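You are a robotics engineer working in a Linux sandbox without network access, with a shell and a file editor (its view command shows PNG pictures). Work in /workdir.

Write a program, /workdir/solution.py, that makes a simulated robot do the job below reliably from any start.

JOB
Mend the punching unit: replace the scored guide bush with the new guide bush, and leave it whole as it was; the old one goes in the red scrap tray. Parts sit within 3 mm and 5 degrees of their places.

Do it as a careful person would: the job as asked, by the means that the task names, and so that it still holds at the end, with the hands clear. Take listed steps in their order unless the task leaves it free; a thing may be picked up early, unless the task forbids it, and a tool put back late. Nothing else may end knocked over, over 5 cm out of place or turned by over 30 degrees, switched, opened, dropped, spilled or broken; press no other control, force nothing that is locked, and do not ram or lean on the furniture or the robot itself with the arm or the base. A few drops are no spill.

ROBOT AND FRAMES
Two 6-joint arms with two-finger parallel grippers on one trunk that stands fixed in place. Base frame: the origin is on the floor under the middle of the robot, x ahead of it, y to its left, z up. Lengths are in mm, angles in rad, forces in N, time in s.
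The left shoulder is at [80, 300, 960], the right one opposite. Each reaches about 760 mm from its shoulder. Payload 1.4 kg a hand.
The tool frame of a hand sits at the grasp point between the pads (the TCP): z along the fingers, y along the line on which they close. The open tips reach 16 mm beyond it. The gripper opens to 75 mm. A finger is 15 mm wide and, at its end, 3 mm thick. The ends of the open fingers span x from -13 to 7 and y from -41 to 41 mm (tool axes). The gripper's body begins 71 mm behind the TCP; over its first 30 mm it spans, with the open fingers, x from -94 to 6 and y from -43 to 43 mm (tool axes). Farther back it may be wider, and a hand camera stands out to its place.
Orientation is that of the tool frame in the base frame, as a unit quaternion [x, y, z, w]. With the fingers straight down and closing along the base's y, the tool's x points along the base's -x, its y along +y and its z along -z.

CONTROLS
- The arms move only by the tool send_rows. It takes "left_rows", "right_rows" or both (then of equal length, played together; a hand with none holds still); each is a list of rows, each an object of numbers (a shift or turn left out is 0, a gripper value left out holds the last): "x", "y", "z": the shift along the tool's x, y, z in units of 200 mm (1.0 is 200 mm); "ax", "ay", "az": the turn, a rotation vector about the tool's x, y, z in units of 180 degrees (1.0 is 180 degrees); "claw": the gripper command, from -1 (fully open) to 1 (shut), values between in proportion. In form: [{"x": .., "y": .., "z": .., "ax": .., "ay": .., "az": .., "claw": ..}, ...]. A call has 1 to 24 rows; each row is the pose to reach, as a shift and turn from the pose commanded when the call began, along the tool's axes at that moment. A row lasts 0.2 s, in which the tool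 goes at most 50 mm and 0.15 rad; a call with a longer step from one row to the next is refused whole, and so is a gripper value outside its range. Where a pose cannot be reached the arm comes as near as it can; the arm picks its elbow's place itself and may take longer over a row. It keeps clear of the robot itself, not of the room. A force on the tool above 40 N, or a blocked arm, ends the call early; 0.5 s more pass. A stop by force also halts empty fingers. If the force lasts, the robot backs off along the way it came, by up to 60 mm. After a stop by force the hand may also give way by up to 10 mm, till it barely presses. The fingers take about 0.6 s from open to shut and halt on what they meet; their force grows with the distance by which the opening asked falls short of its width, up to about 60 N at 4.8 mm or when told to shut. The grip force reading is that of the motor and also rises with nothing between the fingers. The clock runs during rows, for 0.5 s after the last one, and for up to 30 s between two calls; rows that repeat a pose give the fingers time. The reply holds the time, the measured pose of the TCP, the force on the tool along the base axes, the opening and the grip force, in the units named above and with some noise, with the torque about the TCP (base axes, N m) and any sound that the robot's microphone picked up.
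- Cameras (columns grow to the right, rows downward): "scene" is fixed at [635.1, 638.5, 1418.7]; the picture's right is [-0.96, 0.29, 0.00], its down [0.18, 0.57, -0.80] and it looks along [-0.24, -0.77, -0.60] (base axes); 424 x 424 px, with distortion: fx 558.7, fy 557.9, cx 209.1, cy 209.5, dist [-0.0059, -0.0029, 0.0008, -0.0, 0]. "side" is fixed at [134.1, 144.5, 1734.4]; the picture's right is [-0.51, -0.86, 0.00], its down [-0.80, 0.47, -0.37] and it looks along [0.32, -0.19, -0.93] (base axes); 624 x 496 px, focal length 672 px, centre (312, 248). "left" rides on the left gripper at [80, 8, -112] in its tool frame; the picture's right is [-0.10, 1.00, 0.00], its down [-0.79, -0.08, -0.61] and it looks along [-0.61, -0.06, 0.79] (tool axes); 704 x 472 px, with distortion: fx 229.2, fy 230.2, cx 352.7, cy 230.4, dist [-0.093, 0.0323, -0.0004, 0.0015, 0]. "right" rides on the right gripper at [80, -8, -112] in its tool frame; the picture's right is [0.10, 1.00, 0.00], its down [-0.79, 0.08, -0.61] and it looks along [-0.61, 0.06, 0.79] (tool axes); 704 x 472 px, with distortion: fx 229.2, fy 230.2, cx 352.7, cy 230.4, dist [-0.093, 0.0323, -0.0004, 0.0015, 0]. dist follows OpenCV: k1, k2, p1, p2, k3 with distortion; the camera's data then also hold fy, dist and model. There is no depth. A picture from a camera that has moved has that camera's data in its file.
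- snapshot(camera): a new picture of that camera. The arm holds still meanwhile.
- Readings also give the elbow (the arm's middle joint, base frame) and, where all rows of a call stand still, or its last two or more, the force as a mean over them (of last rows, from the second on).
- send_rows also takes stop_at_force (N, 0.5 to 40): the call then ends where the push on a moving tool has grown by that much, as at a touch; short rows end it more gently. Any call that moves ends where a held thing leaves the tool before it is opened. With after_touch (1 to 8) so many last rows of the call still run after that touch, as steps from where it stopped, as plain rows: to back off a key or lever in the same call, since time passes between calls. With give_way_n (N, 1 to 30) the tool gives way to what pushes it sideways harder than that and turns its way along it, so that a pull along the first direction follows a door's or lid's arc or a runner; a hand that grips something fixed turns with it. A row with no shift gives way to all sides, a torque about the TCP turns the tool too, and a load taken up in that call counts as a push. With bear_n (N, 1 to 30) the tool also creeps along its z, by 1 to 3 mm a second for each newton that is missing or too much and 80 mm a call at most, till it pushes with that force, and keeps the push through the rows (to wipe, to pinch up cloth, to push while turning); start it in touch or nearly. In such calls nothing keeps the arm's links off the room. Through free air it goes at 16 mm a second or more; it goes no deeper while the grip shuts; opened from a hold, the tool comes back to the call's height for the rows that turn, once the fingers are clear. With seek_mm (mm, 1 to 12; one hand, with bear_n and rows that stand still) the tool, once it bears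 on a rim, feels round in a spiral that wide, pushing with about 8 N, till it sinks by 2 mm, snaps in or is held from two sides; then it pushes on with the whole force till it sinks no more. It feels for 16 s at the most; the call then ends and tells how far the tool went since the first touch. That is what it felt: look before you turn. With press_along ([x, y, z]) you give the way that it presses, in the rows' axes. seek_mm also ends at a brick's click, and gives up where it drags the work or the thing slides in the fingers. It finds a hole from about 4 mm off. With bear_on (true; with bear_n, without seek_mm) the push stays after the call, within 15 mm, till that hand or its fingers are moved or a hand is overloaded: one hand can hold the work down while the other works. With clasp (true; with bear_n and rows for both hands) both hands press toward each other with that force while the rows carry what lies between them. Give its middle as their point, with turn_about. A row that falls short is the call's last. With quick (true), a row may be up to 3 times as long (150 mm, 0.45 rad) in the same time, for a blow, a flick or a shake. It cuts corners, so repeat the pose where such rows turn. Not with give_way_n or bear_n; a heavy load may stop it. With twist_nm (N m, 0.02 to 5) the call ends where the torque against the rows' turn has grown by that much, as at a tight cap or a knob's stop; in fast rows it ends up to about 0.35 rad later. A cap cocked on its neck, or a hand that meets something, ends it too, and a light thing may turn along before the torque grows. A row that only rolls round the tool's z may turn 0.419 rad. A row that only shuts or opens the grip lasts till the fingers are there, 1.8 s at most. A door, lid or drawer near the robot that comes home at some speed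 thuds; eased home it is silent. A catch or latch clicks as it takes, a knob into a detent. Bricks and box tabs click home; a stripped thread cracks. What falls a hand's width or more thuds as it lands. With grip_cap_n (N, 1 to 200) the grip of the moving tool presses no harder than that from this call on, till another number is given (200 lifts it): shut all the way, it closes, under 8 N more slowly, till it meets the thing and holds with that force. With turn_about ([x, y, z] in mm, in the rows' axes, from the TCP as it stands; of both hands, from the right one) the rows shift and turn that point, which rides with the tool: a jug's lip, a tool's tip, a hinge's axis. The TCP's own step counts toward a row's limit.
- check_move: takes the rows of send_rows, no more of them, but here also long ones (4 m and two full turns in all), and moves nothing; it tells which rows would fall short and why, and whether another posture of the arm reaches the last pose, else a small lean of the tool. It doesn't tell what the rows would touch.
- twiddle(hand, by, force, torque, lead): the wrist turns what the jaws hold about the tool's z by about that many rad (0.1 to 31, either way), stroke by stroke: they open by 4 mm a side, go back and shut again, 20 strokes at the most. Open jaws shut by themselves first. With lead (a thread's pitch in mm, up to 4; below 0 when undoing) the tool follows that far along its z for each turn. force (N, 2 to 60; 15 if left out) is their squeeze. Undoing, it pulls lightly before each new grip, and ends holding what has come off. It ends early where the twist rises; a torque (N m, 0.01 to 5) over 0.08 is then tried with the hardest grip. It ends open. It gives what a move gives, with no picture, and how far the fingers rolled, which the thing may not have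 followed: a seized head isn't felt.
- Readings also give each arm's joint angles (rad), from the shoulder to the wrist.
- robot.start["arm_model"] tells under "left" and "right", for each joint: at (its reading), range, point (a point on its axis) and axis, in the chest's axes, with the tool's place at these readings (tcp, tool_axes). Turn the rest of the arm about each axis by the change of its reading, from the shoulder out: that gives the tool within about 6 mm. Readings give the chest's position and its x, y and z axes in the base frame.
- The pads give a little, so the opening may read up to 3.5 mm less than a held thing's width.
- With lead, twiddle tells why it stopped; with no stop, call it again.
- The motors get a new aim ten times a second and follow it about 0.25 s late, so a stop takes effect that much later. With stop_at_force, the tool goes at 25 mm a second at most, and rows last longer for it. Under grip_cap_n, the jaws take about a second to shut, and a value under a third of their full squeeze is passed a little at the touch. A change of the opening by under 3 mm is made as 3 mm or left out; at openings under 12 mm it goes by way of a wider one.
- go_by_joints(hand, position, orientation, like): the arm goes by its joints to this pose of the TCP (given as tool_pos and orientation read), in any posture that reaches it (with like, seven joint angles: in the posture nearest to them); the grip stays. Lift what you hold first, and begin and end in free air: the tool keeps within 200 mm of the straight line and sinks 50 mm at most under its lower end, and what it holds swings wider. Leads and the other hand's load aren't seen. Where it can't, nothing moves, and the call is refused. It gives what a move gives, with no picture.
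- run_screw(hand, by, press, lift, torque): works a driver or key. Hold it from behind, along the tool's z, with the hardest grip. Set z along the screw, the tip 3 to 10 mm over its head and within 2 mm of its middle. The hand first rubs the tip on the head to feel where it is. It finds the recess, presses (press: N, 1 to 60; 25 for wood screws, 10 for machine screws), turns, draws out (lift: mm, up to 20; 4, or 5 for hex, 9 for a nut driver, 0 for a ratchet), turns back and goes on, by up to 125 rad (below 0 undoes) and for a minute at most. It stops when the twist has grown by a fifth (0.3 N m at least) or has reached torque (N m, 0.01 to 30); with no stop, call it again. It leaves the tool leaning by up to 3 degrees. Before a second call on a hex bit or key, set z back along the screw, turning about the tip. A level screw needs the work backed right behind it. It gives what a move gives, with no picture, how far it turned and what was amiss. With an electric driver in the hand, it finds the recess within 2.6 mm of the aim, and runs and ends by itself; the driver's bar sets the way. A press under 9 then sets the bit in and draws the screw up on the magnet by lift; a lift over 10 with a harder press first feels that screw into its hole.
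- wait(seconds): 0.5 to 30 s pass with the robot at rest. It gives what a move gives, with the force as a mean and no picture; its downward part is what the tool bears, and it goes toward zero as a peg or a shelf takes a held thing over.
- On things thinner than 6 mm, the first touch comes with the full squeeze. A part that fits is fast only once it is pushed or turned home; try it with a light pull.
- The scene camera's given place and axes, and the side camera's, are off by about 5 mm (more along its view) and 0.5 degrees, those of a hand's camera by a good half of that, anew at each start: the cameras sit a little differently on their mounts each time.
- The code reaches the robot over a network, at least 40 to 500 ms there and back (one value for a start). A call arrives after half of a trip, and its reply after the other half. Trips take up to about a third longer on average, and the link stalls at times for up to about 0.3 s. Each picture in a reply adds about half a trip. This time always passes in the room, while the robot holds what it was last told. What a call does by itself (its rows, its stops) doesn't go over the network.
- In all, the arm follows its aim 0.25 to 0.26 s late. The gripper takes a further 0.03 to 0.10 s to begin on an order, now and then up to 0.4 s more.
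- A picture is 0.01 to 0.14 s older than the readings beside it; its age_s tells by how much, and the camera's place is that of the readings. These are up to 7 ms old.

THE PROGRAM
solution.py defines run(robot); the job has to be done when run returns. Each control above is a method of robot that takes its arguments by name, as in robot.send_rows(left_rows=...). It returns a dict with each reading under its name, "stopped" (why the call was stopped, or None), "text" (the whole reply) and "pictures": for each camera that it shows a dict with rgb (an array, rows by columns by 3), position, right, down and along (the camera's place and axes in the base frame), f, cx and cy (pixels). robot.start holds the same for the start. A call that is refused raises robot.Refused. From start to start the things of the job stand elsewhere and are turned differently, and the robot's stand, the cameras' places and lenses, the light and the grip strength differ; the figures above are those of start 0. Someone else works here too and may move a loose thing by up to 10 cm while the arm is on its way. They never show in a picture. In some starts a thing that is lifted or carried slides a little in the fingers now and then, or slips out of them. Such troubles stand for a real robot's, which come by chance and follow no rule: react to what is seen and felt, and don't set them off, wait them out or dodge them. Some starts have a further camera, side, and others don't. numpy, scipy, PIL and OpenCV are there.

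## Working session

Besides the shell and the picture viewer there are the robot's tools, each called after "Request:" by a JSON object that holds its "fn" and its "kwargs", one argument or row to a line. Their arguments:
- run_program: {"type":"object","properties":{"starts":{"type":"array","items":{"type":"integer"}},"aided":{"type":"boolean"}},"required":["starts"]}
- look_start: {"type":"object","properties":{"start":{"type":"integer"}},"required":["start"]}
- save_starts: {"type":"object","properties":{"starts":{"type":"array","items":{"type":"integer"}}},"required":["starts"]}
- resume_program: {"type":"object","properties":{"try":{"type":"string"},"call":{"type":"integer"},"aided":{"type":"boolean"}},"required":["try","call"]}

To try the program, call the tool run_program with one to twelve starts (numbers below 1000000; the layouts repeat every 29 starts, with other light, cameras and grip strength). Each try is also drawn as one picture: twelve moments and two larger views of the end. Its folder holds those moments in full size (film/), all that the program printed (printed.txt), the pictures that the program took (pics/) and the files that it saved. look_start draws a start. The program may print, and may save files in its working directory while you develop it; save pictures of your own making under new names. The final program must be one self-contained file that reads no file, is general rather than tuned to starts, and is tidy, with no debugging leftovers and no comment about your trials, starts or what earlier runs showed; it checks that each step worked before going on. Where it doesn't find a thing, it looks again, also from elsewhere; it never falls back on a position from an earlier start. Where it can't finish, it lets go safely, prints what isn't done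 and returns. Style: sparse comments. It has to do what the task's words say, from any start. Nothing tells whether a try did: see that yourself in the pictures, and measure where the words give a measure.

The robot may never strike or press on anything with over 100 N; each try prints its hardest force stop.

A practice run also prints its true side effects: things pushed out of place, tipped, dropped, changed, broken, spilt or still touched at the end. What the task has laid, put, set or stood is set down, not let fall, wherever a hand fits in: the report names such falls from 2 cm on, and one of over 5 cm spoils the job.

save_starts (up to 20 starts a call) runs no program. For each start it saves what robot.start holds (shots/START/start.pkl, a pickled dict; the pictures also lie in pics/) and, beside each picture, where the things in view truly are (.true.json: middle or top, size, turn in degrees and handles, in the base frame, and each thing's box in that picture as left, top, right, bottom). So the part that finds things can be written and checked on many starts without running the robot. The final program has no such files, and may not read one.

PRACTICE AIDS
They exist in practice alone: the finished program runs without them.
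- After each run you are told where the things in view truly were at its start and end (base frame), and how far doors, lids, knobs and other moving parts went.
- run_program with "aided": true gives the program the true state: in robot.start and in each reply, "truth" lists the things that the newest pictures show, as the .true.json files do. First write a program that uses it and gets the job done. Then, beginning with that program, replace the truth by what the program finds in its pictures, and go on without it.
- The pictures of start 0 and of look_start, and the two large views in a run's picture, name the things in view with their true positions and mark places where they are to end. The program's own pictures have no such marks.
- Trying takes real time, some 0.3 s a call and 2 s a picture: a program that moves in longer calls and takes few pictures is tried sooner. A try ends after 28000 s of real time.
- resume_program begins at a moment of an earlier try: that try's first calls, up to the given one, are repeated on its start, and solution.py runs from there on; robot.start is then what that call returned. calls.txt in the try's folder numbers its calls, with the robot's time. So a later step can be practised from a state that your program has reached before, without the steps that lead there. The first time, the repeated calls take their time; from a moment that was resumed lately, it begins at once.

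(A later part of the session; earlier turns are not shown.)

Request:
{"fn": "run_program", "kwargs": {
  "starts": [3,4,5,7,9,16,17,18,22,25,27,28],
  "aided": true
}}

```text
start 3: the program ran to its end; ended at 421 s after 292 calls; force stops 0; side effects: none; picture: runs/024_start3/film.png
truly, at the start (base frame, mm): guide bush middle [549.0, -209.0, 767.0], turned 80.0 degrees; stripper spring middle [483.0, -122.0, 849.0], turned -90.0 degrees; spring collar middle [483.0, -122.0, 871.0], turned -90.0 degrees; headed punch middle [483.0, -122.0, 838.0], turned -90.0 degrees; scored guide bush middle [483.0, -122.0, 811.0], turned -90.0 degrees; red scrap tray top [473.0, 100.0, 744.0], turned -90.0 degrees; tool block middle [463.0, -215.0, 755.0], turned -90.0 degrees; punching unit frame middle [483.0, -66.0, 781.0], turned -90.0 degrees; scrap tray middle [473.0, 100.0, 754.0], turned -90.0 degrees; green plug gauge middle [449.0, 253.0, 773.0], turned -90.0 degrees; blue plug gauge middle [425.0, 297.0, 773.0], turned -90.0 degrees; red plug gauge middle [497.0, 253.0, 773.0], turned -90.0 degrees; white plug gauge middle [473.0, 297.0, 773.0], turned -90.0 degrees; gauge block middle [473.0, 275.0, 751.0], turned -90.0 degrees; yellow plug gauge middle [521.0, 297.0, 773.0], turned -90.0 degrees
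truly, at the end (base frame, mm): guide bush middle [483.0, -122.0, 811.0], turned 74.0 degrees; stripper spring middle [482.0, -122.0, 849.0], turned -86.0 degrees; spring collar middle [482.0, -122.0, 871.0], turned -88.0 degrees; headed punch middle [483.0, -122.0, 838.0], turned -90.0 degrees; scored guide bush middle [443.0, 82.0, 771.0], turned -60.0 degrees; red scrap tray top [473.0, 100.0, 744.0], turned -90.0 degrees; tool block middle [463.0, -215.0, 755.0], turned -90.0 degrees; punching unit frame middle [483.0, -67.0, 781.0], turned -90.0 degrees; blue plug gauge middle [425.0, 297.0, 773.0], turned -90.0 degrees; green plug gauge middle [449.0, 253.0, 773.0], turned -90.0 degrees; white plug gauge middle [473.0, 297.0, 773.0], turned -90.0 degrees; red plug gauge middle [497.0, 253.0, 773.0], turned -90.0 degrees; gauge block middle [473.0, 275.0, 751.0], turned -90.0 degrees; yellow plug gauge middle [521.0, 297.0, 773.0], turned -90.0 degrees; stamped bracket middle [417.0, 470.0, 751.0], turned -90.0 degrees; leaflet middle [695.0, -80.0, 873.0], turned -91.0 degrees

start 4: the program ran to its end; ended at 423 s after 317 calls; force stops 0; side effects: none; picture: runs/024_start4/film.png
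truly, at the start (base frame, mm): guide bush middle [417.0, -252.0, 767.0], turned -29.0 degrees; stripper spring middle [483.0, -122.0, 849.0], turned -90.0 degrees; spring collar middle [483.0, -122.0, 871.0], turned -90.0 degrees; headed punch middle [483.0, -122.0, 838.0], turned -90.0 degrees; scored guide bush middle [483.0, -122.0, 811.0], turned -90.0 degrees; red scrap tray top [473.0, 100.0, 744.0], turned -90.0 degrees; blue plug gauge middle [425.0, 297.0, 773.0], turned -90.0 degrees; green plug gauge middle [449.0, 253.0, 773.0], turned -90.0 degrees; white plug gauge middle [473.0, 297.0, 773.0], turned -90.0 degrees; red plug gauge middle [497.0, 253.0, 773.0], turned -90.0 degrees; gauge block middle [473.0, 275.0, 751.0], turned -90.0 degrees; yellow plug gauge middle [521.0, 297.0, 773.0], turned -90.0 degrees; punching unit frame middle [483.0, -66.0, 781.0], turned -90.0 degrees; stamped bracket middle [417.0, 470.0, 751.0], turned -90.0 degrees; tool block middle [491.0, -246.0, 755.0], turned -77.0 degrees; scrap tray middle [473.0, 100.0, 754.0], turned -90.0 degrees
truly, at the end (base frame, mm): guide bush middle [483.0, -122.0, 812.0], turned -18.0 degrees; stripper spring middle [483.0, -122.0, 849.0], turned -85.0 degrees; spring collar middle [482.0, -123.0, 871.0], turned -87.0 degrees; headed punch middle [482.0, -122.0, 838.0], turned -97.0 degrees; scored guide bush middle [443.0, 81.0, 771.0], turned -63.0 degrees; red scrap tray top [473.0, 100.0, 744.0], turned -90.0 degrees; blue plug gauge middle [425.0, 297.0, 773.0], turned -90.0 degrees; punching unit frame middle [483.0, -66.0, 781.0], turned -90.0 degrees; green plug gauge middle [449.0, 253.0, 773.0], turned -90.0 degrees; tool block middle [491.0, -247.0, 755.0], turned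 -77.0 degrees; white plug gauge middle [473.0, 297.0, 773.0], turned -90.0 degrees; red plug gauge middle [497.0, 253.0, 773.0], turned -90.0 degrees; gauge block middle [473.0, 275.0, 751.0], turned -90.0 degrees; yellow plug gauge middle [521.0, 297.0, 773.0], turned -90.0 degrees; stamped bracket middle [417.0, 470.0, 751.0], turned -90.0 degrees; leaflet middle [678.0, -111.0, 873.0], turned -91.0 degrees

start 5: the program ran to its end; ended at 376 s after 288 calls; force stops 0; side effects: none; picture: runs/024_start5/film.png
truly, at the start (base frame, mm): guide bush middle [421.0, -134.0, 767.0], turned 1.0 degrees; stripper spring middle [483.0, -122.0, 849.0], turned -90.0 degrees; spring collar middle [483.0, -122.0, 871.0], turned -90.0 degrees; headed punch middle [483.0, -122.0, 838.0], turned -90.0 degrees; scored guide bush middle [483.0, -122.0, 811.0], turned -90.0 degrees; red scrap tray top [473.0, 100.0, 744.0], turned -90.0 degrees; tool block middle [463.0, -215.0, 755.0], turned -90.0 degrees; punching unit frame middle [483.0, -66.0, 781.0], turned -90.0 degrees; scrap tray middle [473.0, 100.0, 754.0], turned -90.0 degrees; green plug gauge middle [449.0, 253.0, 773.0], turned -90.0 degrees; blue plug gauge middle [425.0, 297.0, 773.0], turned -90.0 degrees; red plug gauge middle [497.0, 253.0, 773.0], turned -90.0 degrees; white plug gauge middle [473.0, 297.0, 773.0], turned -90.0 degrees; gauge block middle [473.0, 275.0, 751.0], turned -90.0 degrees; leaflet middle [658.0, -99.0, 873.0], turned -89.0 degrees; yellow plug gauge middle [521.0, 297.0, 773.0], turned -90.0 degrees
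truly, at the end (base frame, mm): guide bush middle [483.0, -122.0, 811.0], turned 13.0 degrees; stripper spring middle [483.0, -122.0, 849.0], turned -87.0 degrees; spring collar middle [483.0, -123.0, 871.0], turned -89.0 degrees; headed punch middle [483.0, -122.0, 838.0], turned -89.0 degrees; scored guide bush middle [441.0, 81.0, 771.0], turned -67.0 degrees; red scrap tray top [473.0, 100.0, 744.0], turned -90.0 degrees; tool block middle [463.0, -215.0, 755.0], turned -90.0 degrees; punching unit frame middle [483.0, -67.0, 781.0], turned -90.0 degrees; blue plug gauge middle [425.0, 297.0, 773.0], turned -90.0 degrees; green plug gauge middle [449.0, 253.0, 773.0], turned -90.0 degrees; white plug gauge middle [473.0, 297.0, 773.0], turned -90.0 degrees; red plug gauge middle [497.0, 253.0, 773.0], turned -90.0 degrees; gauge block middle [473.0, 275.0, 751.0], turned -90.0 degrees; yellow plug gauge middle [521.0, 297.0, 773.0], turned -90.0 degrees; leaflet middle [658.0, -99.0, 873.0], turned -89.0 degrees; stamped bracket middle [417.0, 470.0, 751.0], turned -90.0 degrees

start 7: the program ran to its end; ended at 425 s after 273 calls; force stops 0; side effects: none; picture: runs/024_start7/film.png
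truly, at the start (base frame, mm): guide bush middle [403.0, -129.0, 767.0], turned 112.0 degrees; stripper spring middle [483.0, -122.0, 849.0], turned -90.0 degrees; spring collar middle [483.0, -122.0, 871.0], turned -90.0 degrees; headed punch middle [483.0, -122.0, 838.0], turned -90.0 degrees; scored guide bush middle [483.0, -122.0, 811.0], turned -90.0 degrees; red scrap tray top [473.0, 100.0, 744.0], turned -90.0 degrees; tool block middle [463.0, -215.0, 755.0], turned -90.0 degrees; punching unit frame middle [483.0, -66.0, 781.0], turned -90.0 degrees; scrap tray middle [473.0, 100.0, 754.0], turned -90.0 degrees; green plug gauge middle [449.0, 253.0, 773.0], turned -90.0 degrees; blue plug gauge middle [425.0, 297.0, 773.0], turned -90.0 degrees; red plug gauge middle [497.0, 253.0, 773.0], turned -90.0 degrees; white plug gauge middle [473.0, 297.0, 773.0], turned -90.0 degrees; gauge block middle [473.0, 275.0, 751.0], turned -90.0 degrees; leaflet middle [662.0, -140.0, 873.0], turned -89.0 degrees; yellow plug gauge middle [521.0, 297.0, 773.0], turned -90.0 degrees
truly, at the end (base frame, mm): guide bush middle [482.0, -123.0, 811.0], turned 106.0 degrees; stripper spring middle [482.0, -122.0, 849.0], turned -87.0 degrees; spring collar middle [482.0, -123.0, 871.0], turned -86.0 degrees; headed punch middle [482.0, -123.0, 838.0], turned -88.0 degrees; scored guide bush middle [441.0, 82.0, 771.0], turned -62.0 degrees; red scrap tray top [473.0, 100.0, 744.0], turned -90.0 degrees; tool block middle [463.0, -215.0, 755.0], turned -90.0 degrees; blue plug gauge middle [425.0, 297.0, 773.0], turned -90.0 degrees; punching unit frame middle [483.0, -67.0, 781.0], turned -90.0 degrees; green plug gauge middle [449.0, 253.0, 773.0], turned -90.0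 degrees; white plug gauge middle [473.0, 297.0, 773.0], turned -90.0 degrees; red plug gauge middle [497.0, 253.0, 773.0], turned -90.0 degrees; gauge block middle [473.0, 275.0, 751.0], turned -90.0 degrees; yellow plug gauge middle [521.0, 297.0, 773.0], turned -90.0 degrees; leaflet middle [662.0, -140.0, 873.0], turned -89.0 degrees; stamped bracket middle [417.0, 470.0, 751.0], turned -90.0 degrees

start 9: the program ran to its end; ended at 433 s after 338 calls; force stops 0; side effects: none; picture: runs/024_start9/film.png
truly, at the start (base frame, mm): guide bush middle [325.0, -394.0, 767.0], turned -119.0 degrees; stripper spring middle [362.0, -463.0, 849.0], turned -135.0 degrees; spring collar middle [362.0, -463.0, 871.0], turned -135.0 degrees; headed punch middle [362.0, -463.0, 838.0], turned -135.0 degrees; scored guide bush middle [362.0, -463.0, 811.0], turned -135.0 degrees; red scrap tray top [511.0, -299.0, 744.0], turned -135.0 degrees; tool block middle [282.0, -515.0, 755.0], turned -135.0 degrees; punching unit frame middle [401.0, -424.0, 781.0], turned -135.0 degrees; leaflet middle [526.0, -549.0, 873.0], turned -135.0 degrees
truly, at the end (base frame, mm): guide bush middle [362.0, -463.0, 811.0], turned -130.0 degrees; stripper spring middle [361.0, -462.0, 849.0], turned -136.0 degrees; spring collar middle [361.0, -462.0, 871.0], turned -134.0 degrees; headed punch middle [361.0, -463.0, 838.0], turned -135.0 degrees; scored guide bush middle [476.0, -293.0, 771.0], turned -104.0 degrees; red scrap tray top [511.0, -299.0, 744.0], turned -135.0 degrees; punching unit frame middle [401.0, -424.0, 781.0], turned -135.0 degrees; tool block middle [281.0, -514.0, 755.0], turned -135.0 degrees; leaflet middle [526.0, -549.0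, 873.0], turned -135.0 degrees; scrap tray middle [511.0, -299.0, 754.0], turned -135.0 degrees

start 16: the program ran to its end; ended at 573 s after 425 calls; force stops 0; side effects: pu spring is still touched; picture: runs/024_start16/film.png
truly, at the start (base frame, mm): guide bush middle [395.0, -313.0, 767.0], turned 91.0 degrees; stripper spring middle [483.0, -172.0, 849.0], turned -90.0 degrees; spring collar middle [483.0, -172.0, 871.0], turned -90.0 degrees; headed punch middle [483.0, -172.0, 838.0], turned -90.0 degrees; scored guide bush middle [483.0, -172.0, 811.0], turned -90.0 degrees; red scrap tray top [473.0, 50.0, 744.0], turned -90.0 degrees; blue plug gauge middle [425.0, 247.0, 773.0], turned -90.0 degrees; green plug gauge middle [449.0, 203.0, 773.0], turned -90.0 degrees; white plug gauge middle [473.0, 247.0, 773.0], turned -90.0 degrees; tool block middle [471.0, -293.0, 755.0], turned -94.0 degrees; stamped bracket middle [417.0, 420.0, 751.0], turned -90.0 degrees; red plug gauge middle [497.0, 203.0, 773.0], turned -90.0 degrees; gauge block middle [473.0, 225.0, 751.0], turned -90.0 degrees; yellow plug gauge middle [521.0, 247.0, 773.0], turned -90.0 degrees; punching unit frame middle [483.0, -116.0, 781.0], turned -90.0 degrees; scrap tray middle [473.0, 50.0, 754.0], turned -90.0 degrees
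truly, at the end (base frame, mm): guide bush middle [483.0, -172.0, 826.0], turned 113.0 degrees; stripper spring middle [484.0, -173.0, 867.0], turned -91.0 degrees; spring collar middle [503.0, -295.0, 775.0], turned -105.0 degrees; headed punch middle [503.0, -295.0, 798.0], turned -106.0 degrees; scored guide bush middle [444.0, 33.0, 771.0], turned -64.0 degrees; red scrap tray top [473.0, 50.0, 744.0], turned -90.0 degrees; punching unit frame middle [483.0, -116.0, 781.0], turned -90.0 degrees; tool block middle [471.0, -293.0, 755.0], turned -94.0 degrees; leaflet middle [687.0, -91.0, 873.0], turned -92.0 degrees; scrap tray middle [473.0, 50.0, 754.0], turned -90.0 degrees; blue plug gauge middle [425.0, 247.0, 773.0], turned -90.0 degrees; green plug gauge middle [449.0, 203.0, 773.0], turned -90.0 degrees; white plug gauge middle [473.0, 247.0, 773.0], turned -90.0 degrees; stamped bracket middle [417.0, 420.0, 751.0], turned -90.0 degrees; red plug gauge middle [497.0, 203.0, 773.0], turned -90.0 degrees; gauge block middle [473.0, 225.0, 751.0], turned -90.0 degrees
Not done: the spring would not go in

start 17: the program ran to its end; ended at 440 s after 306 calls; force stops 0; side effects: none; picture: runs/024_start17/film.png
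truly, at the start (base frame, mm): guide bush middle [566.0, -196.0, 767.0], turned -178.0 degrees; stripper spring middle [483.0, -122.0, 849.0], turned -90.0 degrees; spring collar middle [483.0, -122.0, 871.0], turned -90.0 degrees; headed punch middle [483.0, -122.0, 838.0], turned -90.0 degrees; scored guide bush middle [483.0, -122.0, 811.0], turned -90.0 degrees; red scrap tray top [473.0, 100.0, 744.0], turned -90.0 degrees; tool block middle [463.0, -215.0, 755.0], turned -90.0 degrees; punching unit frame middle [483.0, -66.0, 781.0], turned -90.0 degrees; scrap tray middle [473.0, 100.0, 754.0], turned -90.0 degrees; green plug gauge middle [449.0, 253.0, 773.0], turned -90.0 degrees; blue plug gauge middle [425.0, 297.0, 773.0], turned -90.0 degrees; red plug gauge middle [497.0, 253.0, 773.0], turned -90.0 degrees; white plug gauge middle [473.0, 297.0, 773.0], turned -90.0 degrees; gauge block middle [473.0, 275.0, 751.0], turned -90.0 degrees; yellow plug gauge middle [521.0, 297.0, 773.0], turned -90.0 degrees
truly, at the end (base frame, mm): guide bush middle [483.0, -122.0, 812.0], turned 179.0 degrees; stripper spring middle [482.0, -122.0, 849.0], turned -88.0 degrees; spring collar middle [482.0, -122.0, 871.0], turned -86.0 degrees; headed punch middle [483.0, -122.0, 839.0], turned -82.0 degrees; scored guide bush middle [444.0, 80.0, 771.0], turned -67.0 degrees; red scrap tray top [473.0, 100.0, 744.0], turned -90.0 degrees; tool block middle [463.0, -215.0, 755.0], turned -90.0 degrees; blue plug gauge middle [425.0, 297.0, 773.0], turned -90.0 degrees; punching unit frame middle [483.0, -67.0, 781.0], turned -90.0 degrees; green plug gauge middle [449.0, 253.0, 773.0], turned -90.0 degrees; white plug gauge middle [473.0, 297.0, 773.0], turned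 -90.0 degrees; red plug gauge middle [497.0, 253.0, 773.0], turned -90.0 degrees; gauge block middle [473.0, 275.0, 751.0], turned -90.0 degrees; yellow plug gauge middle [521.0, 297.0, 773.0], turned -90.0 degrees; stamped bracket middle [417.0, 470.0, 751.0], turned -90.0 degrees; scrap tray middle [473.0, 100.0, 754.0], turned -90.0 degrees

start 18: the program ran to its end; ended at 166 s after 92 calls; force stops 0; side effects: none; picture: runs/024_start18/film.png
truly, at the start (base frame, mm): guide bush middle [628.0, 225.0, 767.0], turned -8.0 degrees; stripper spring middle [534.0, 220.0, 849.0], turned -45.0 degrees; spring collar middle [534.0, 220.0, 871.0], turned -45.0 degrees; headed punch middle [534.0, 220.0, 838.0], turned -45.0 degrees; scored guide bush middle [534.0, 220.0, 811.0], turned -45.0 degrees; red scrap tray top [370.0, 370.0, 744.0], turned -45.0 degrees; scrap tray middle [370.0, 370.0, 754.0], turned -45.0 degrees; green plug gauge middle [245.0, 461.0, 773.0], turned -45.0 degrees; punching unit frame middle [495.0, 259.0, 781.0], turned -45.0 degrees; red plug gauge middle [279.0, 495.0, 773.0], turned -45.0 degrees; door middle [298.0, -511.0, 999.0], turned to 0.0 degrees (shut 0.0, open 100.0); blue plug gauge middle [197.0, 475.0, 773.0], turned -45.0 degrees; white plug gauge middle [231.0, 509.0, 773.0], turned -45.0 degrees; gauge block middle [246.0, 494.0, 751.0], turned -45.0 degrees; yellow plug gauge middle [264.0, 543.0, 773.0], turned -45.0 degrees; leaflet middle [666.0, 383.0, 873.0], turned -45.0 degrees
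truly, at the end (base frame, mm): guide bush middle [628.0, 225.0, 767.0], turned -8.0 degrees; stripper spring middle [497.0, 246.0, 837.0], turned -126.0 degrees; spring collar middle [607.0, 165.0, 775.0], turned -4.0 degrees; headed punch middle [606.0, 165.0, 798.0], turned -7.0 degrees; scored guide bush middle [534.0, 220.0, 811.0], turned -45.0 degrees; red scrap tray top [370.0, 370.0, 744.0], turned -45.0 degrees; door middle [298.0, -511.0, 999.0], turned to 0.0 degrees (shut 0.0, open 100.0); scrap tray middle [370.0, 370.0, 754.0], turned -45.0 degrees; punching unit frame middle [495.0, 259.0, 781.0], turned -45.0 degrees; green plug gauge middle [245.0, 461.0, 773.0], turned -45.0 degrees; red plug gauge middle [279.0, 495.0, 773.0], turned -45.0 degrees; blue plug gauge middle [197.0, 475.0, 773.0], turned -45.0 degrees; white plug gauge middle [231.0, 509.0, 773.0], turned -45.0 degrees; gauge block middle [246.0, 494.0, 751.0], turned -45.0 degrees; yellow plug gauge middle [264.0, 543.0, 773.0], turned -45.0 degrees; leaflet middle [666.0, 383.0, 873.0], turned -45.0 degrees
truly, parts that move: door turns from 0 (shut) to 100 (open) degrees: 0 at the start, 0 to 0 on the way, 0 at the end
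Not done: the spring slipped out of the fingers

start 22: the program ran to its end; ended at 406 s after 287 calls; force stops 0; side effects: none; picture: runs/024_start22/film.png
truly, at the start (base frame, mm): guide bush middle [394.0, -358.0, 767.0], turned 154.0 degrees; stripper spring middle [483.0, -172.0, 849.0], turned -90.0 degrees; spring collar middle [483.0, -172.0, 871.0], turned -90.0 degrees; headed punch middle [483.0, -172.0, 838.0], turned -90.0 degrees; scored guide bush middle [483.0, -172.0, 811.0], turned -90.0 degrees; red scrap tray top [473.0, 50.0, 744.0], turned -90.0 degrees; blue plug gauge middle [425.0, 247.0, 773.0], turned -90.0 degrees; green plug gauge middle [449.0, 203.0, 773.0], turned -90.0 degrees; white plug gauge middle [473.0, 247.0, 773.0], turned -90.0 degrees; tool block middle [463.0, -265.0, 755.0], turned -90.0 degrees; stamped bracket middle [417.0, 420.0, 751.0], turned -90.0 degrees; red plug gauge middle [497.0, 203.0, 773.0], turned -90.0 degrees; gauge block middle [473.0, 225.0, 751.0], turned -90.0 degrees; yellow plug gauge middle [521.0, 247.0, 773.0], turned -90.0 degrees; punching unit frame middle [483.0, -116.0, 781.0], turned -90.0 degrees; scrap tray middle [473.0, 50.0, 754.0], turned -90.0 degrees
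truly, at the end (base frame, mm): guide bush middle [483.0, -172.0, 811.0], turned -176.0 degrees; stripper spring middle [482.0, -172.0, 849.0], turned -91.0 degrees; spring collar middle [482.0, -172.0, 871.0], turned -90.0 degrees; headed punch middle [482.0, -172.0, 838.0], turned -94.0 degrees; scored guide bush middle [442.0, 34.0, 771.0], turned -65.0 degrees; red scrap tray top [473.0, 50.0, 744.0], turned -90.0 degrees; punching unit frame middle [483.0, -117.0, 781.0], turned -90.0 degrees; tool block middle [463.0, -265.0, 755.0], turned -90.0 degrees; blue plug gauge middle [425.0, 247.0, 773.0], turned -90.0 degrees; green plug gauge middle [449.0, 203.0, 773.0], turned -90.0 degrees; white plug gauge middle [473.0, 247.0, 773.0], turned -90.0 degrees; red plug gauge middle [497.0, 203.0, 773.0], turned -90.0 degrees; stamped bracket middle [417.0, 420.0, 751.0], turned -90.0 degrees; gauge block middle [473.0, 225.0, 751.0], turned -90.0 degrees; yellow plug gauge middle [521.0, 247.0, 773.0], turned -90.0 degrees; leaflet middle [696.0, -172.0, 873.0], turned -90.0 degrees

start 25: the program ran to its end; ended at 610 s after 430 calls; force stops 0; side effects: none; picture: runs/024_start25/film.png
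truly, at the start (base frame, mm): guide bush middle [417.0, -249.0, 767.0], turned 159.0 degrees; stripper spring middle [483.0, -122.0, 849.0], turned -90.0 degrees; spring collar middle [483.0, -122.0, 871.0], turned -90.0 degrees; headed punch middle [483.0, -122.0, 838.0], turned -90.0 degrees; scored guide bush middle [483.0, -122.0, 811.0], turned -90.0 degrees; red scrap tray top [473.0, 100.0, 744.0], turned -90.0 degrees; blue plug gauge middle [425.0, 297.0, 773.0], turned -90.0 degrees; green plug gauge middle [449.0, 253.0, 773.0], turned -90.0 degrees; white plug gauge middle [473.0, 297.0, 773.0], turned -90.0 degrees; red plug gauge middle [497.0, 253.0, 773.0], turned -90.0 degrees; gauge block middle [473.0, 275.0, 751.0], turned -90.0 degrees; tool block middle [493.0, -249.0, 755.0], turned -96.0 degrees; yellow plug gauge middle [521.0, 297.0, 773.0], turned -90.0 degrees; punching unit frame middle [483.0, -66.0, 781.0], turned -90.0 degrees; stamped bracket middle [417.0, 470.0, 751.0], turned -90.0 degrees; scrap tray middle [473.0, 100.0, 754.0], turned -90.0 degrees
truly, at the end (base frame, mm): guide bush middle [483.0, -122.0, 812.0], turned 172.0 degrees; stripper spring middle [483.0, -121.0, 849.0], turned -86.0 degrees; spring collar middle [482.0, -122.0, 871.0], turned -95.0 degrees; headed punch middle [483.0, -122.0, 838.0], turned -87.0 degrees; scored guide bush middle [444.0, 85.0, 771.0], turned -63.0 degrees; red scrap tray top [473.0, 100.0, 744.0], turned -90.0 degrees; punching unit frame middle [483.0, -66.0, 781.0], turned -90.0 degrees; blue plug gauge middle [425.0, 297.0, 773.0], turned -90.0 degrees; tool block middle [492.0, -249.0, 755.0], turned -96.0 degrees; green plug gauge middle [449.0, 253.0, 773.0], turned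 -90.0 degrees; white plug gauge middle [473.0, 297.0, 773.0], turned -90.0 degrees; red plug gauge middle [497.0, 253.0, 773.0], turned -90.0 degrees; gauge block middle [473.0, 275.0, 751.0], turned -90.0 degrees; yellow plug gauge middle [521.0, 297.0, 773.0], turned -90.0 degrees; stamped bracket middle [417.0, 470.0, 751.0], turned -90.0 degrees; leaflet middle [691.0, -82.0, 873.0], turned -90.0 degrees

start 27: the program ran to its end; ended at 580 s after 436 calls; force stops 0; side effects: pu spring is still touched; picture: runs/024_start27/film.png
truly, at the start (base frame, mm): guide bush middle [527.0, 255.0, 767.0], turned -63.0 degrees; stripper spring middle [463.0, 220.0, 849.0], turned -45.0 degrees; spring collar middle [463.0, 220.0, 871.0], turned -45.0 degrees; headed punch middle [463.0, 220.0, 838.0], turned -45.0 degrees; scored guide bush middle [463.0, 220.0, 811.0], turned -45.0 degrees; red scrap tray top [299.0, 370.0, 744.0], turned -45.0 degrees; scrap tray middle [299.0, 370.0, 754.0], turned -45.0 degrees; punching unit frame middle [424.0, 259.0, 781.0], turned -45.0 degrees; door middle [228.0, -511.0, 999.0], turned to 0.0 degrees (shut 0.0, open 100.0); green plug gauge middle [174.0, 461.0, 773.0], turned -45.0 degrees; red plug gauge middle [208.0, 495.0, 773.0], turned -45.0 degrees; blue plug gauge middle [126.0, 475.0, 773.0], turned -45.0 degrees; white plug gauge middle [160.0, 509.0, 773.0], turned -45.0 degrees; gauge block middle [175.0, 494.0, 751.0], turned -45.0 degrees; yellow plug gauge middle [194.0, 543.0, 773.0], turned -45.0 degrees; tool block middle [515.0, 140.0, 755.0], turned -45.0 degrees
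truly, at the end (base frame, mm): guide bush middle [464.0, 220.0, 829.0], turned -86.0 degrees; stripper spring middle [464.0, 219.0, 869.0], turned -48.0 degrees; spring collar middle [537.0, 164.0, 775.0], turned -20.0 degrees; headed punch middle [538.0, 164.0, 798.0], turned -22.0 degrees; scored guide bush middle [263.0, 361.0, 771.0], turned -19.0 degrees; red scrap tray top [299.0, 370.0, 744.0], turned -45.0 degrees; punching unit frame middle [424.0, 259.0, 781.0], turned -45.0 degrees; tool block middle [515.0, 140.0, 755.0], turned -45.0 degrees; leaflet middle [619.0, 355.0, 873.0], turned -45.0 degrees; door middle [228.0, -511.0, 999.0], turned to 0.0 degrees (shut 0.0, open 100.0); scrap tray middle [299.0, 370.0, 754.0], turned -45.0 degrees; red plug gauge middle [208.0, 495.0, 773.0], turned -45.0 degrees; green plug gauge middle [174.0, 461.0, 773.0], turned -45.0 degrees; gauge block middle [175.0, 494.0, 751.0], turned -45.0 degrees; yellow plug gauge middle [194.0, 543.0, 773.0], turned -45.0 degrees; blue plug gauge middle [126.0, 475.0, 773.0], turned -45.0 degrees
truly, parts that move: door turns from 0 (shut) to 100 (open) degrees: 0 at the start, 0 to 0 on the way, 0 at the end
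Not done: the spring would not go in

start 28: the program ran to its end; ended at 336 s after 254 calls; force stops 0; side effects: none; picture: runs/024_start28/film.png
truly, at the start (base frame, mm): guide bush middle [363.0, -137.0, 767.0], turned 87.0 degrees; stripper spring middle [483.0, -122.0, 849.0], turned -90.0 degrees; spring collar middle [483.0, -122.0, 871.0], turned -90.0 degrees; headed punch middle [483.0, -122.0, 838.0], turned -90.0 degrees; scored guide bush middle [483.0, -122.0, 811.0], turned -90.0 degrees; red scrap tray top [473.0, 100.0, 744.0], turned -90.0 degrees; blue plug gauge middle [425.0, 297.0, 773.0], turned -90.0 degrees; green plug gauge middle [449.0, 253.0, 773.0], turned -90.0 degrees; white plug gauge middle [473.0, 297.0, 773.0], turned -90.0 degrees; red plug gauge middle [497.0, 253.0, 773.0], turned -90.0 degrees; punching unit frame middle [483.0, -66.0, 781.0], turned -90.0 degrees; gauge block middle [473.0, 275.0, 751.0], turned -90.0 degrees; tool block middle [463.0, -215.0, 755.0], turned -90.0 degrees; yellow plug gauge middle [521.0, 297.0, 773.0], turned -90.0 degrees; stamped bracket middle [417.0, 470.0, 751.0], turned -90.0 degrees; scrap tray middle [473.0, 100.0, 754.0], turned -90.0 degrees
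truly, at the end (base frame, mm): guide bush middle [483.0, -122.0, 812.0], turned 84.0 degrees; stripper spring middle [484.0, -122.0, 849.0], turned -86.0 degrees; spring collar middle [495.0, -214.0, 775.0], turned -100.0 degrees; headed punch middle [494.0, -212.0, 798.0], turned -101.0 degrees; scored guide bush middle [441.0, 87.0, 771.0], turned -61.0 degrees; red scrap tray top [473.0, 100.0, 744.0], turned -90.0 degrees; tool block middle [463.0, -215.0, 755.0], turned -90.0 degrees; blue plug gauge middle [425.0, 297.0, 773.0], turned -90.0 degrees; green plug gauge middle [449.0, 253.0, 773.0], turned -90.0 degrees; white plug gauge middle [473.0, 297.0, 773.0], turned -90.0 degrees; punching unit frame middle [483.0, -67.0, 781.0], turned -90.0 degrees; red plug gauge middle [497.0, 253.0, 773.0], turned -90.0 degrees; gauge block middle [473.0, 275.0, 751.0], turned -90.0 degrees; yellow plug gauge middle [521.0, 297.0, 773.0], turned -90.0 degrees; stamped bracket middle [417.0, 470.0, 751.0], turned -90.0 degrees; scrap tray middle [473.0, 100.0, 754.0], turned -90.0 degrees
Not done: the punch could not be gripped
```

```bash
cd /workdir; ls; ls dev; wc -l dev/p*.py; cat dev/p1_core.py
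```

```text
dev
pics
runs
shots
show_truth.py
solution.py
start0
an1.py
an10.py
an11.py
an12.py
an13.py
an14.py
an15.py
an16.py
an17.py
an2.py
an3.py
an4.py
an5.py
an6.py
an7.py
an8.py
an9.py
base.py
build.py
cal.py
e1.py
e2.py
e3.py
e4.py
e5.py
full.py
h0.py
h1.py
kin.py
lag.py
lay.py
lib.py
old
ov.py
p1_core.py
p2_shapes.py
p3_hand.py
p4_job.py
peck.py
pics.py
s1.py
sheet.py
sheet2.py
show.py
state136.pkl
tape.py
tw.py
v1.py
v2.py
v3.py
vis0.py
x1.py
x2.py
x3.py
x4.py
x5.py
  253 dev/p1_core.py
  219 dev/p2_shapes.py
  276 dev/p3_hand.py
  403 dev/p4_job.py
   10 dev/peck.py
    6 dev/pics.py
 1167 total
from itertools import islice
import pickle  #D

import cv2
import numpy as np
from scipy.spatial.transform import Rotation

X, Y, Z = np.eye(3)
I3 = np.eye(3)
rad = np.radians


def vec(*v):
    return np.array(v, float)


def norm(v):
    return np.linalg.norm(v, axis=-1)


def unit(v):
    return v / (norm(v)[..., None] + 1e-12)


def rot(v):
    return cv2.Rodrigues(np.asarray(v, float))[0]


def rotvec(R):
    return Rotation.from_matrix(R).as_rotvec()


def turn(a):
    return rot(Z * a)


def lean(yaw, pitch):
    """Tool axes with the fingers down, swung forward by pitch and heading along yaw."""
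    return turn(yaw) @ rot(-Y * pitch) @ np.diag([-1.0, 1.0, -1.0])


def spread(shift, angle):
    return np.diag(np.r_[np.broadcast_to(shift, 3), rad(np.broadcast_to(angle, 3))] ** 2)


class Trouble(Exception):
    pass


class Dropped(Trouble):
    pass


class Picture:
    def __init__(self, pic):
        self.img = pic["rgb"].astype(np.float32)
        self.R = Rotation.from_matrix(np.column_stack([pic["right"], pic["down"], pic["along"]])).as_matrix()
        self.t = np.array(pic["position"], float)
        self.f = vec(pic["f"], pic.get("fy", pic["f"]))
        self.c = vec(pic["cx"], pic["cy"])
        self.dist = np.array(pic.get("dist", np.zeros(5)), float)

    def project(self, P):
        Q = (P - self.t) @ self.R
        z = np.maximum(Q[..., 2], 1.0)
        x, y = Q[..., 0] / z, Q[..., 1] / z
        r = np.minimum(x * x + y * y, 9.0)
        k1, k2, p1, p2, k3 = self.dist
        g = 1 + r * (k1 + r * (k2 + r * k3))
        uv = np.stack([x * g + 2 * p1 * x * y + p2 * (r + 2 * x * x), y * g + p1 * (r + 2 * y * y) + 2 * p2 * x * y], -1)
        return np.clip(uv * self.f + self.c, -3000, 3000)

    def rays(self, uv):
        K = np.array([[self.f[0], 0, self.c[0]], [0, self.f[1], self.c[1]], [0, 0, 1]])
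        xy = cv2.undistortPoints(np.asarray(uv, float).reshape(-1, 1, 2), K, self.dist).reshape(-1, 2)
        return np.c_[xy, np.ones(len(xy))] @ self.R.T

    def on_level(self, uv, z):
        d = self.rays(uv)
        return self.t + d * ((z - self.t[2]) / np.minimum(d[:, 2], -1e-3))[:, None]

    def inside(self, uv, margin=5):
        h, w = self.img.shape[:2]
        return (uv[..., 0] > margin) & (uv[..., 0] < w - 1 - margin) & (uv[..., 1] > margin) & (uv[..., 1] < h - 1 - margin)


def sample(img, uv):
    flat = uv.reshape(-1, 2).astype(np.float32)
    grid = np.resize(flat, (len(flat) // 1024 + 1, 1024, 2))
    out = cv2.remap(img, grid, None, cv2.INTER_LINEAR, borderMode=cv2.BORDER_REPLICATE)
    return out.reshape((-1,) + img.shape[2:])[:len(flat)].reshape(uv.shape[:-1] + img.shape[2:])


# An outline has one row per point: place, tangent, way inward, colour gained inward, 1 for a thin line.
ANY, GREEN, RED = vec(0, 0, 0), vec(-1, 1, 0), vec(1, -1, 0)
DARK, YELLOW = -vec(0.3, 0.3, 0.3), vec(0, 1, -1)


def marks(P, T, D, colour, thin=0):
    cols = [np.broadcast_to(np.asarray(a, float), P.shape) for a in (P, T, D, colour)]
    return np.hstack(cols + [np.full((len(P), 1), float(thin))])


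def line(a, b, inward, colour, thin=0, step=3.0, trim=2.0):
    a, b = vec(*a), vec(*b)
    length = norm(b - a)
    s = np.linspace(trim, length - trim, max(2, int(length / step)))
    return marks(a + s[:, None] * unit(b - a), unit(b - a), inward, colour, thin)


def normals(pic, edges, R, p):
    P = edges[:, :3] @ R.T + p
    uv = pic.project(P)
    along = unit(pic.project(P + 0.2 * edges[:, 3:6] @ R.T) - uv)
    n = along[:, ::-1] * (1, -1)
    n *= np.sign((n * (pic.project(P + 0.2 * edges[:, 6:9] @ R.T) - uv)).sum(1))[:, None]
    return P, uv, n


def find_edges(pic, edges, uv, n, reach):
    """Offset along the normal, and weight, of the picture's edge that best suits each point."""
    s = np.arange(-reach - 1.5, reach + 1.6, 0.5)
    at = uv[:, None] + np.arange(s[0] - 2.5, s[-1] + 2.6, 0.5)[:, None] * n[:, None]
    side = (n[:, ::-1] * (1, -1))[:, None]
    row = sum(sample(pic.img, at + k * side) for k in (-1.2, 0, 1.2)) / 3
    colour = edges[:, None, 9:12]

    def response(row):
        step = row[:, 7:-3] + row[:, 6:-4] - row[:, 4:-6] - row[:, 3:-7]
        groove = row[:, 10:] + row[:, :-10] - 2 * row[:, 5:-5]
        change = np.where(edges[:, 12, None, None] > 0, groove, step)
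        return np.where(norm(colour) > 0, (change * colour).sum(2), 0.4 * norm(change))

    e = 3 * response(row) / (row[:, 7:-3].mean(2) + row[:, 3:-7].mean(2) + row.mean((1, 2))[:, None] + 30)
    peaks = e[:, 3:-3] * (e[:, 3:-3] >= e[:, 2:-4]) * (e[:, 3:-3] >= e[:, 4:-2])
    i, k = np.arange(len(uv)), (peaks * (1 - 0.5 * (s[3:-3] / reach) ** 2)).argmax(1)
    weight = np.clip(peaks[i, k] / 0.25, 0, 1) * (peaks[i, k] > 0.06)
    # Blur shifts an edge toward its dark side, except in linear light.
    e = response((row / 255) ** 2.2)
    k = k + 1 + e[i[:, None], k[:, None] + np.arange(1, 6)].argmax(1)
    a, b, c = e[i, k - 1], e[i, k], e[i, k + 1]
    return s[k] + 0.5 * np.clip((a - c) / (2 * np.minimum(a - 2 * b + c, -1e-9)), -0.5, 0.5), weight


def fit_pose(pic, outline, R, p, cov, pivot=None, hidden=None, reaches=(5, 3, 2, 2), start=None):
    """Pulls a body's outline onto the picture's edges. cov is the doubt in its shift and its turn about pivot."""
    pivot = p if pivot is None else pivot
    prior = np.linalg.inv(cov)
    x = np.zeros(6) if start is None else start.copy()

    def pose(x):
        Q = rot(x[3:])
        return Q @ R, pivot + Q @ (p - pivot) + x[:3]

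    info, share, count = prior, 0.0, 0
    for reach in reaches:
        R1, p1 = pose(x)
        edges = outline(R1.T @ (pic.t - p1))
        P, uv, n = normals(pic, edges, R1, p1)
        seen = pic.inside(uv) if hidden is None else pic.inside(uv) & ~hidden(P)
        if seen.sum() < 8:
            return Fit(*pose(x), x, cov, 0.0, 0)
        edges, uv, n = edges[seen], uv[seen], n[seen]
        offset, weight = find_edges(pic, edges, uv, n, reach)
        goal = uv + n * offset[:, None]

        def miss(x):
            R2, p2 = pose(x)
            return ((pic.project(edges[:, :3] @ R2.T + p2) - goal) * n).sum(1)

        for _ in range(3):
            r = miss(x)
            J = np.column_stack([(miss(x + h) - r) / h.sum() for h in np.diag([1e-2] * 3 + [1e-4] * 3)])
            w = weight / (1 + (r / max(0.5, reach / 4)) ** 2) / 0.7 ** 2
            info = J.T @ (J * w[:, None]) + prior
            x = x - np.linalg.solve(info, J.T @ (w * r) + prior @ x)
        good = (weight > 0) & (np.abs(miss(x)) < 0.9)
        share, count = good.mean(), int(good.sum())
    return Fit(*pose(x), x, np.linalg.inv(info), share, count)


class Fit:
    def __init__(self, R, p, x, cov, share, count):
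        self.R, self.p, self.x, self.cov, self.share, self.count = R, p, x, cov, share, count


def sweep(pic, outline, spots, yaws=(0.0,), blur=1.0, hidden=None):
    """Scores the outline standing at each spot and yaw; yields (score, R, p), best first and well apart."""
    soft = cv2.GaussianBlur(np.log(pic.img + 12), (0, 0), blur)
    gx, gy = (cv2.Sobel(soft, -1, *d) * blur / 4 for d in ((1, 0), (0, 1)))
    spots = spots[pic.inside(pic.project(spots), -20)]
    scores = np.zeros((len(spots), len(yaws)))
    tiles = np.unique(np.floor(spots / 45), axis=0, return_inverse=True)[1].ravel()
    for tile in np.unique(tiles):
        these = tiles == tile
        middle = spots[these].mean(0)
        for k, yaw in enumerate(yaws):
            edges = outline(turn(-yaw) @ (pic.t - middle))
            edges = edges[edges[:, 12] == 0]
            edges = edges[::len(edges) // 70 + 1]
            P, _, n = normals(pic, edges, turn(yaw), middle)
            uv = pic.project(P + (spots[these] - middle)[:, None])
            a, b = sample(gx, uv), sample(gy, uv)
            across, along = a * n[:, :1] + b * n[:, 1:], a * n[:, 1:] - b * n[:, :1]
            colour, u, v = edges[:, 9:12], (across ** 2).sum(2), (along ** 2).sum(2)
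            gain = (across * colour).sum(2)
            score = np.where(norm(colour) > 0, gain / np.sqrt(gain ** 2 + (along * colour).sum(2) ** 2 + 0.05 ** 2),
                             (u - v) / (u + v + 0.07 ** 2))
            seen = pic.inside(uv, 2) if hidden is None else pic.inside(uv, 2) & ~hidden(P)
            scores[these, k] = (score * seen).sum(1) / np.maximum(seen.sum(1), 0.65 * len(edges))
    while scores.size and scores.max() > 0:
        i, k = np.unravel_index(scores.argmax(), scores.shape)
        yield scores[i, k], turn(yaws[k]), spots[i]
        scores[np.ix_(norm(spots - spots[i]) < 20, np.cos(np.array(yaws) - yaws[k]) > 0.9)] = 0


def grid(centre, reach, step):
    x, y = (np.arange(-r, r + 0.1, step) for r in np.broadcast_to(reach, 2))
    return centre + np.stack(np.meshgrid(x, y, [0.0]), -1).reshape(-1, 3)


class Arm:
    def __init__(self, model, chest):
        keep = [i for i, a in enumerate(model["axis"]) if norm(vec(*a)) > 0.5]
        self.keep = keep
        self.q0 = vec(*model["at"])[keep]
        self.limits = np.array(model["range"])[keep]
        self.points = np.array(model["point"])[keep] + chest
        self.axes = unit(np.array(model["axis"])[keep])
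        self.tcp = vec(*model["tcp"]) + chest
        self.R0 = Rotation.from_matrix(np.array(model["tool_axes"]).T).as_matrix()

    def forward(self, q):
        R, t, points, axes = I3, np.zeros(3), [], []
        for point, axis, a in zip(self.points, self.axes, q - self.q0):
            points.append(R @ point + t)
            axes.append(R @ axis)
            Q = rot(axis * a)
            t, R = t + R @ (point - Q @ point), R @ Q
        p = R @ self.tcp + t
        return p, R @ self.R0, np.vstack([np.cross(axes, p - np.array(points)).T, np.array(axes).T])

    def inverse(self, p, R, q):
        scale = vec(1, 1, 1, 200, 200, 200)
        for _ in range(40):
            p1, R1, J = self.forward(q)
            e = np.r_[p - p1, rotvec(R @ R1.T)] * scale
            if norm(e) < 0.01:
                break
            J = J * scale[:, None]
            dq = np.linalg.solve(J.T @ J + 4 * np.eye(6), J.T @ e)
            q = np.clip(q + dq * min(1, 0.4 / np.abs(dq).max()), self.limits[:, 0], self.limits[:, 1])
        return q, norm(e)
```

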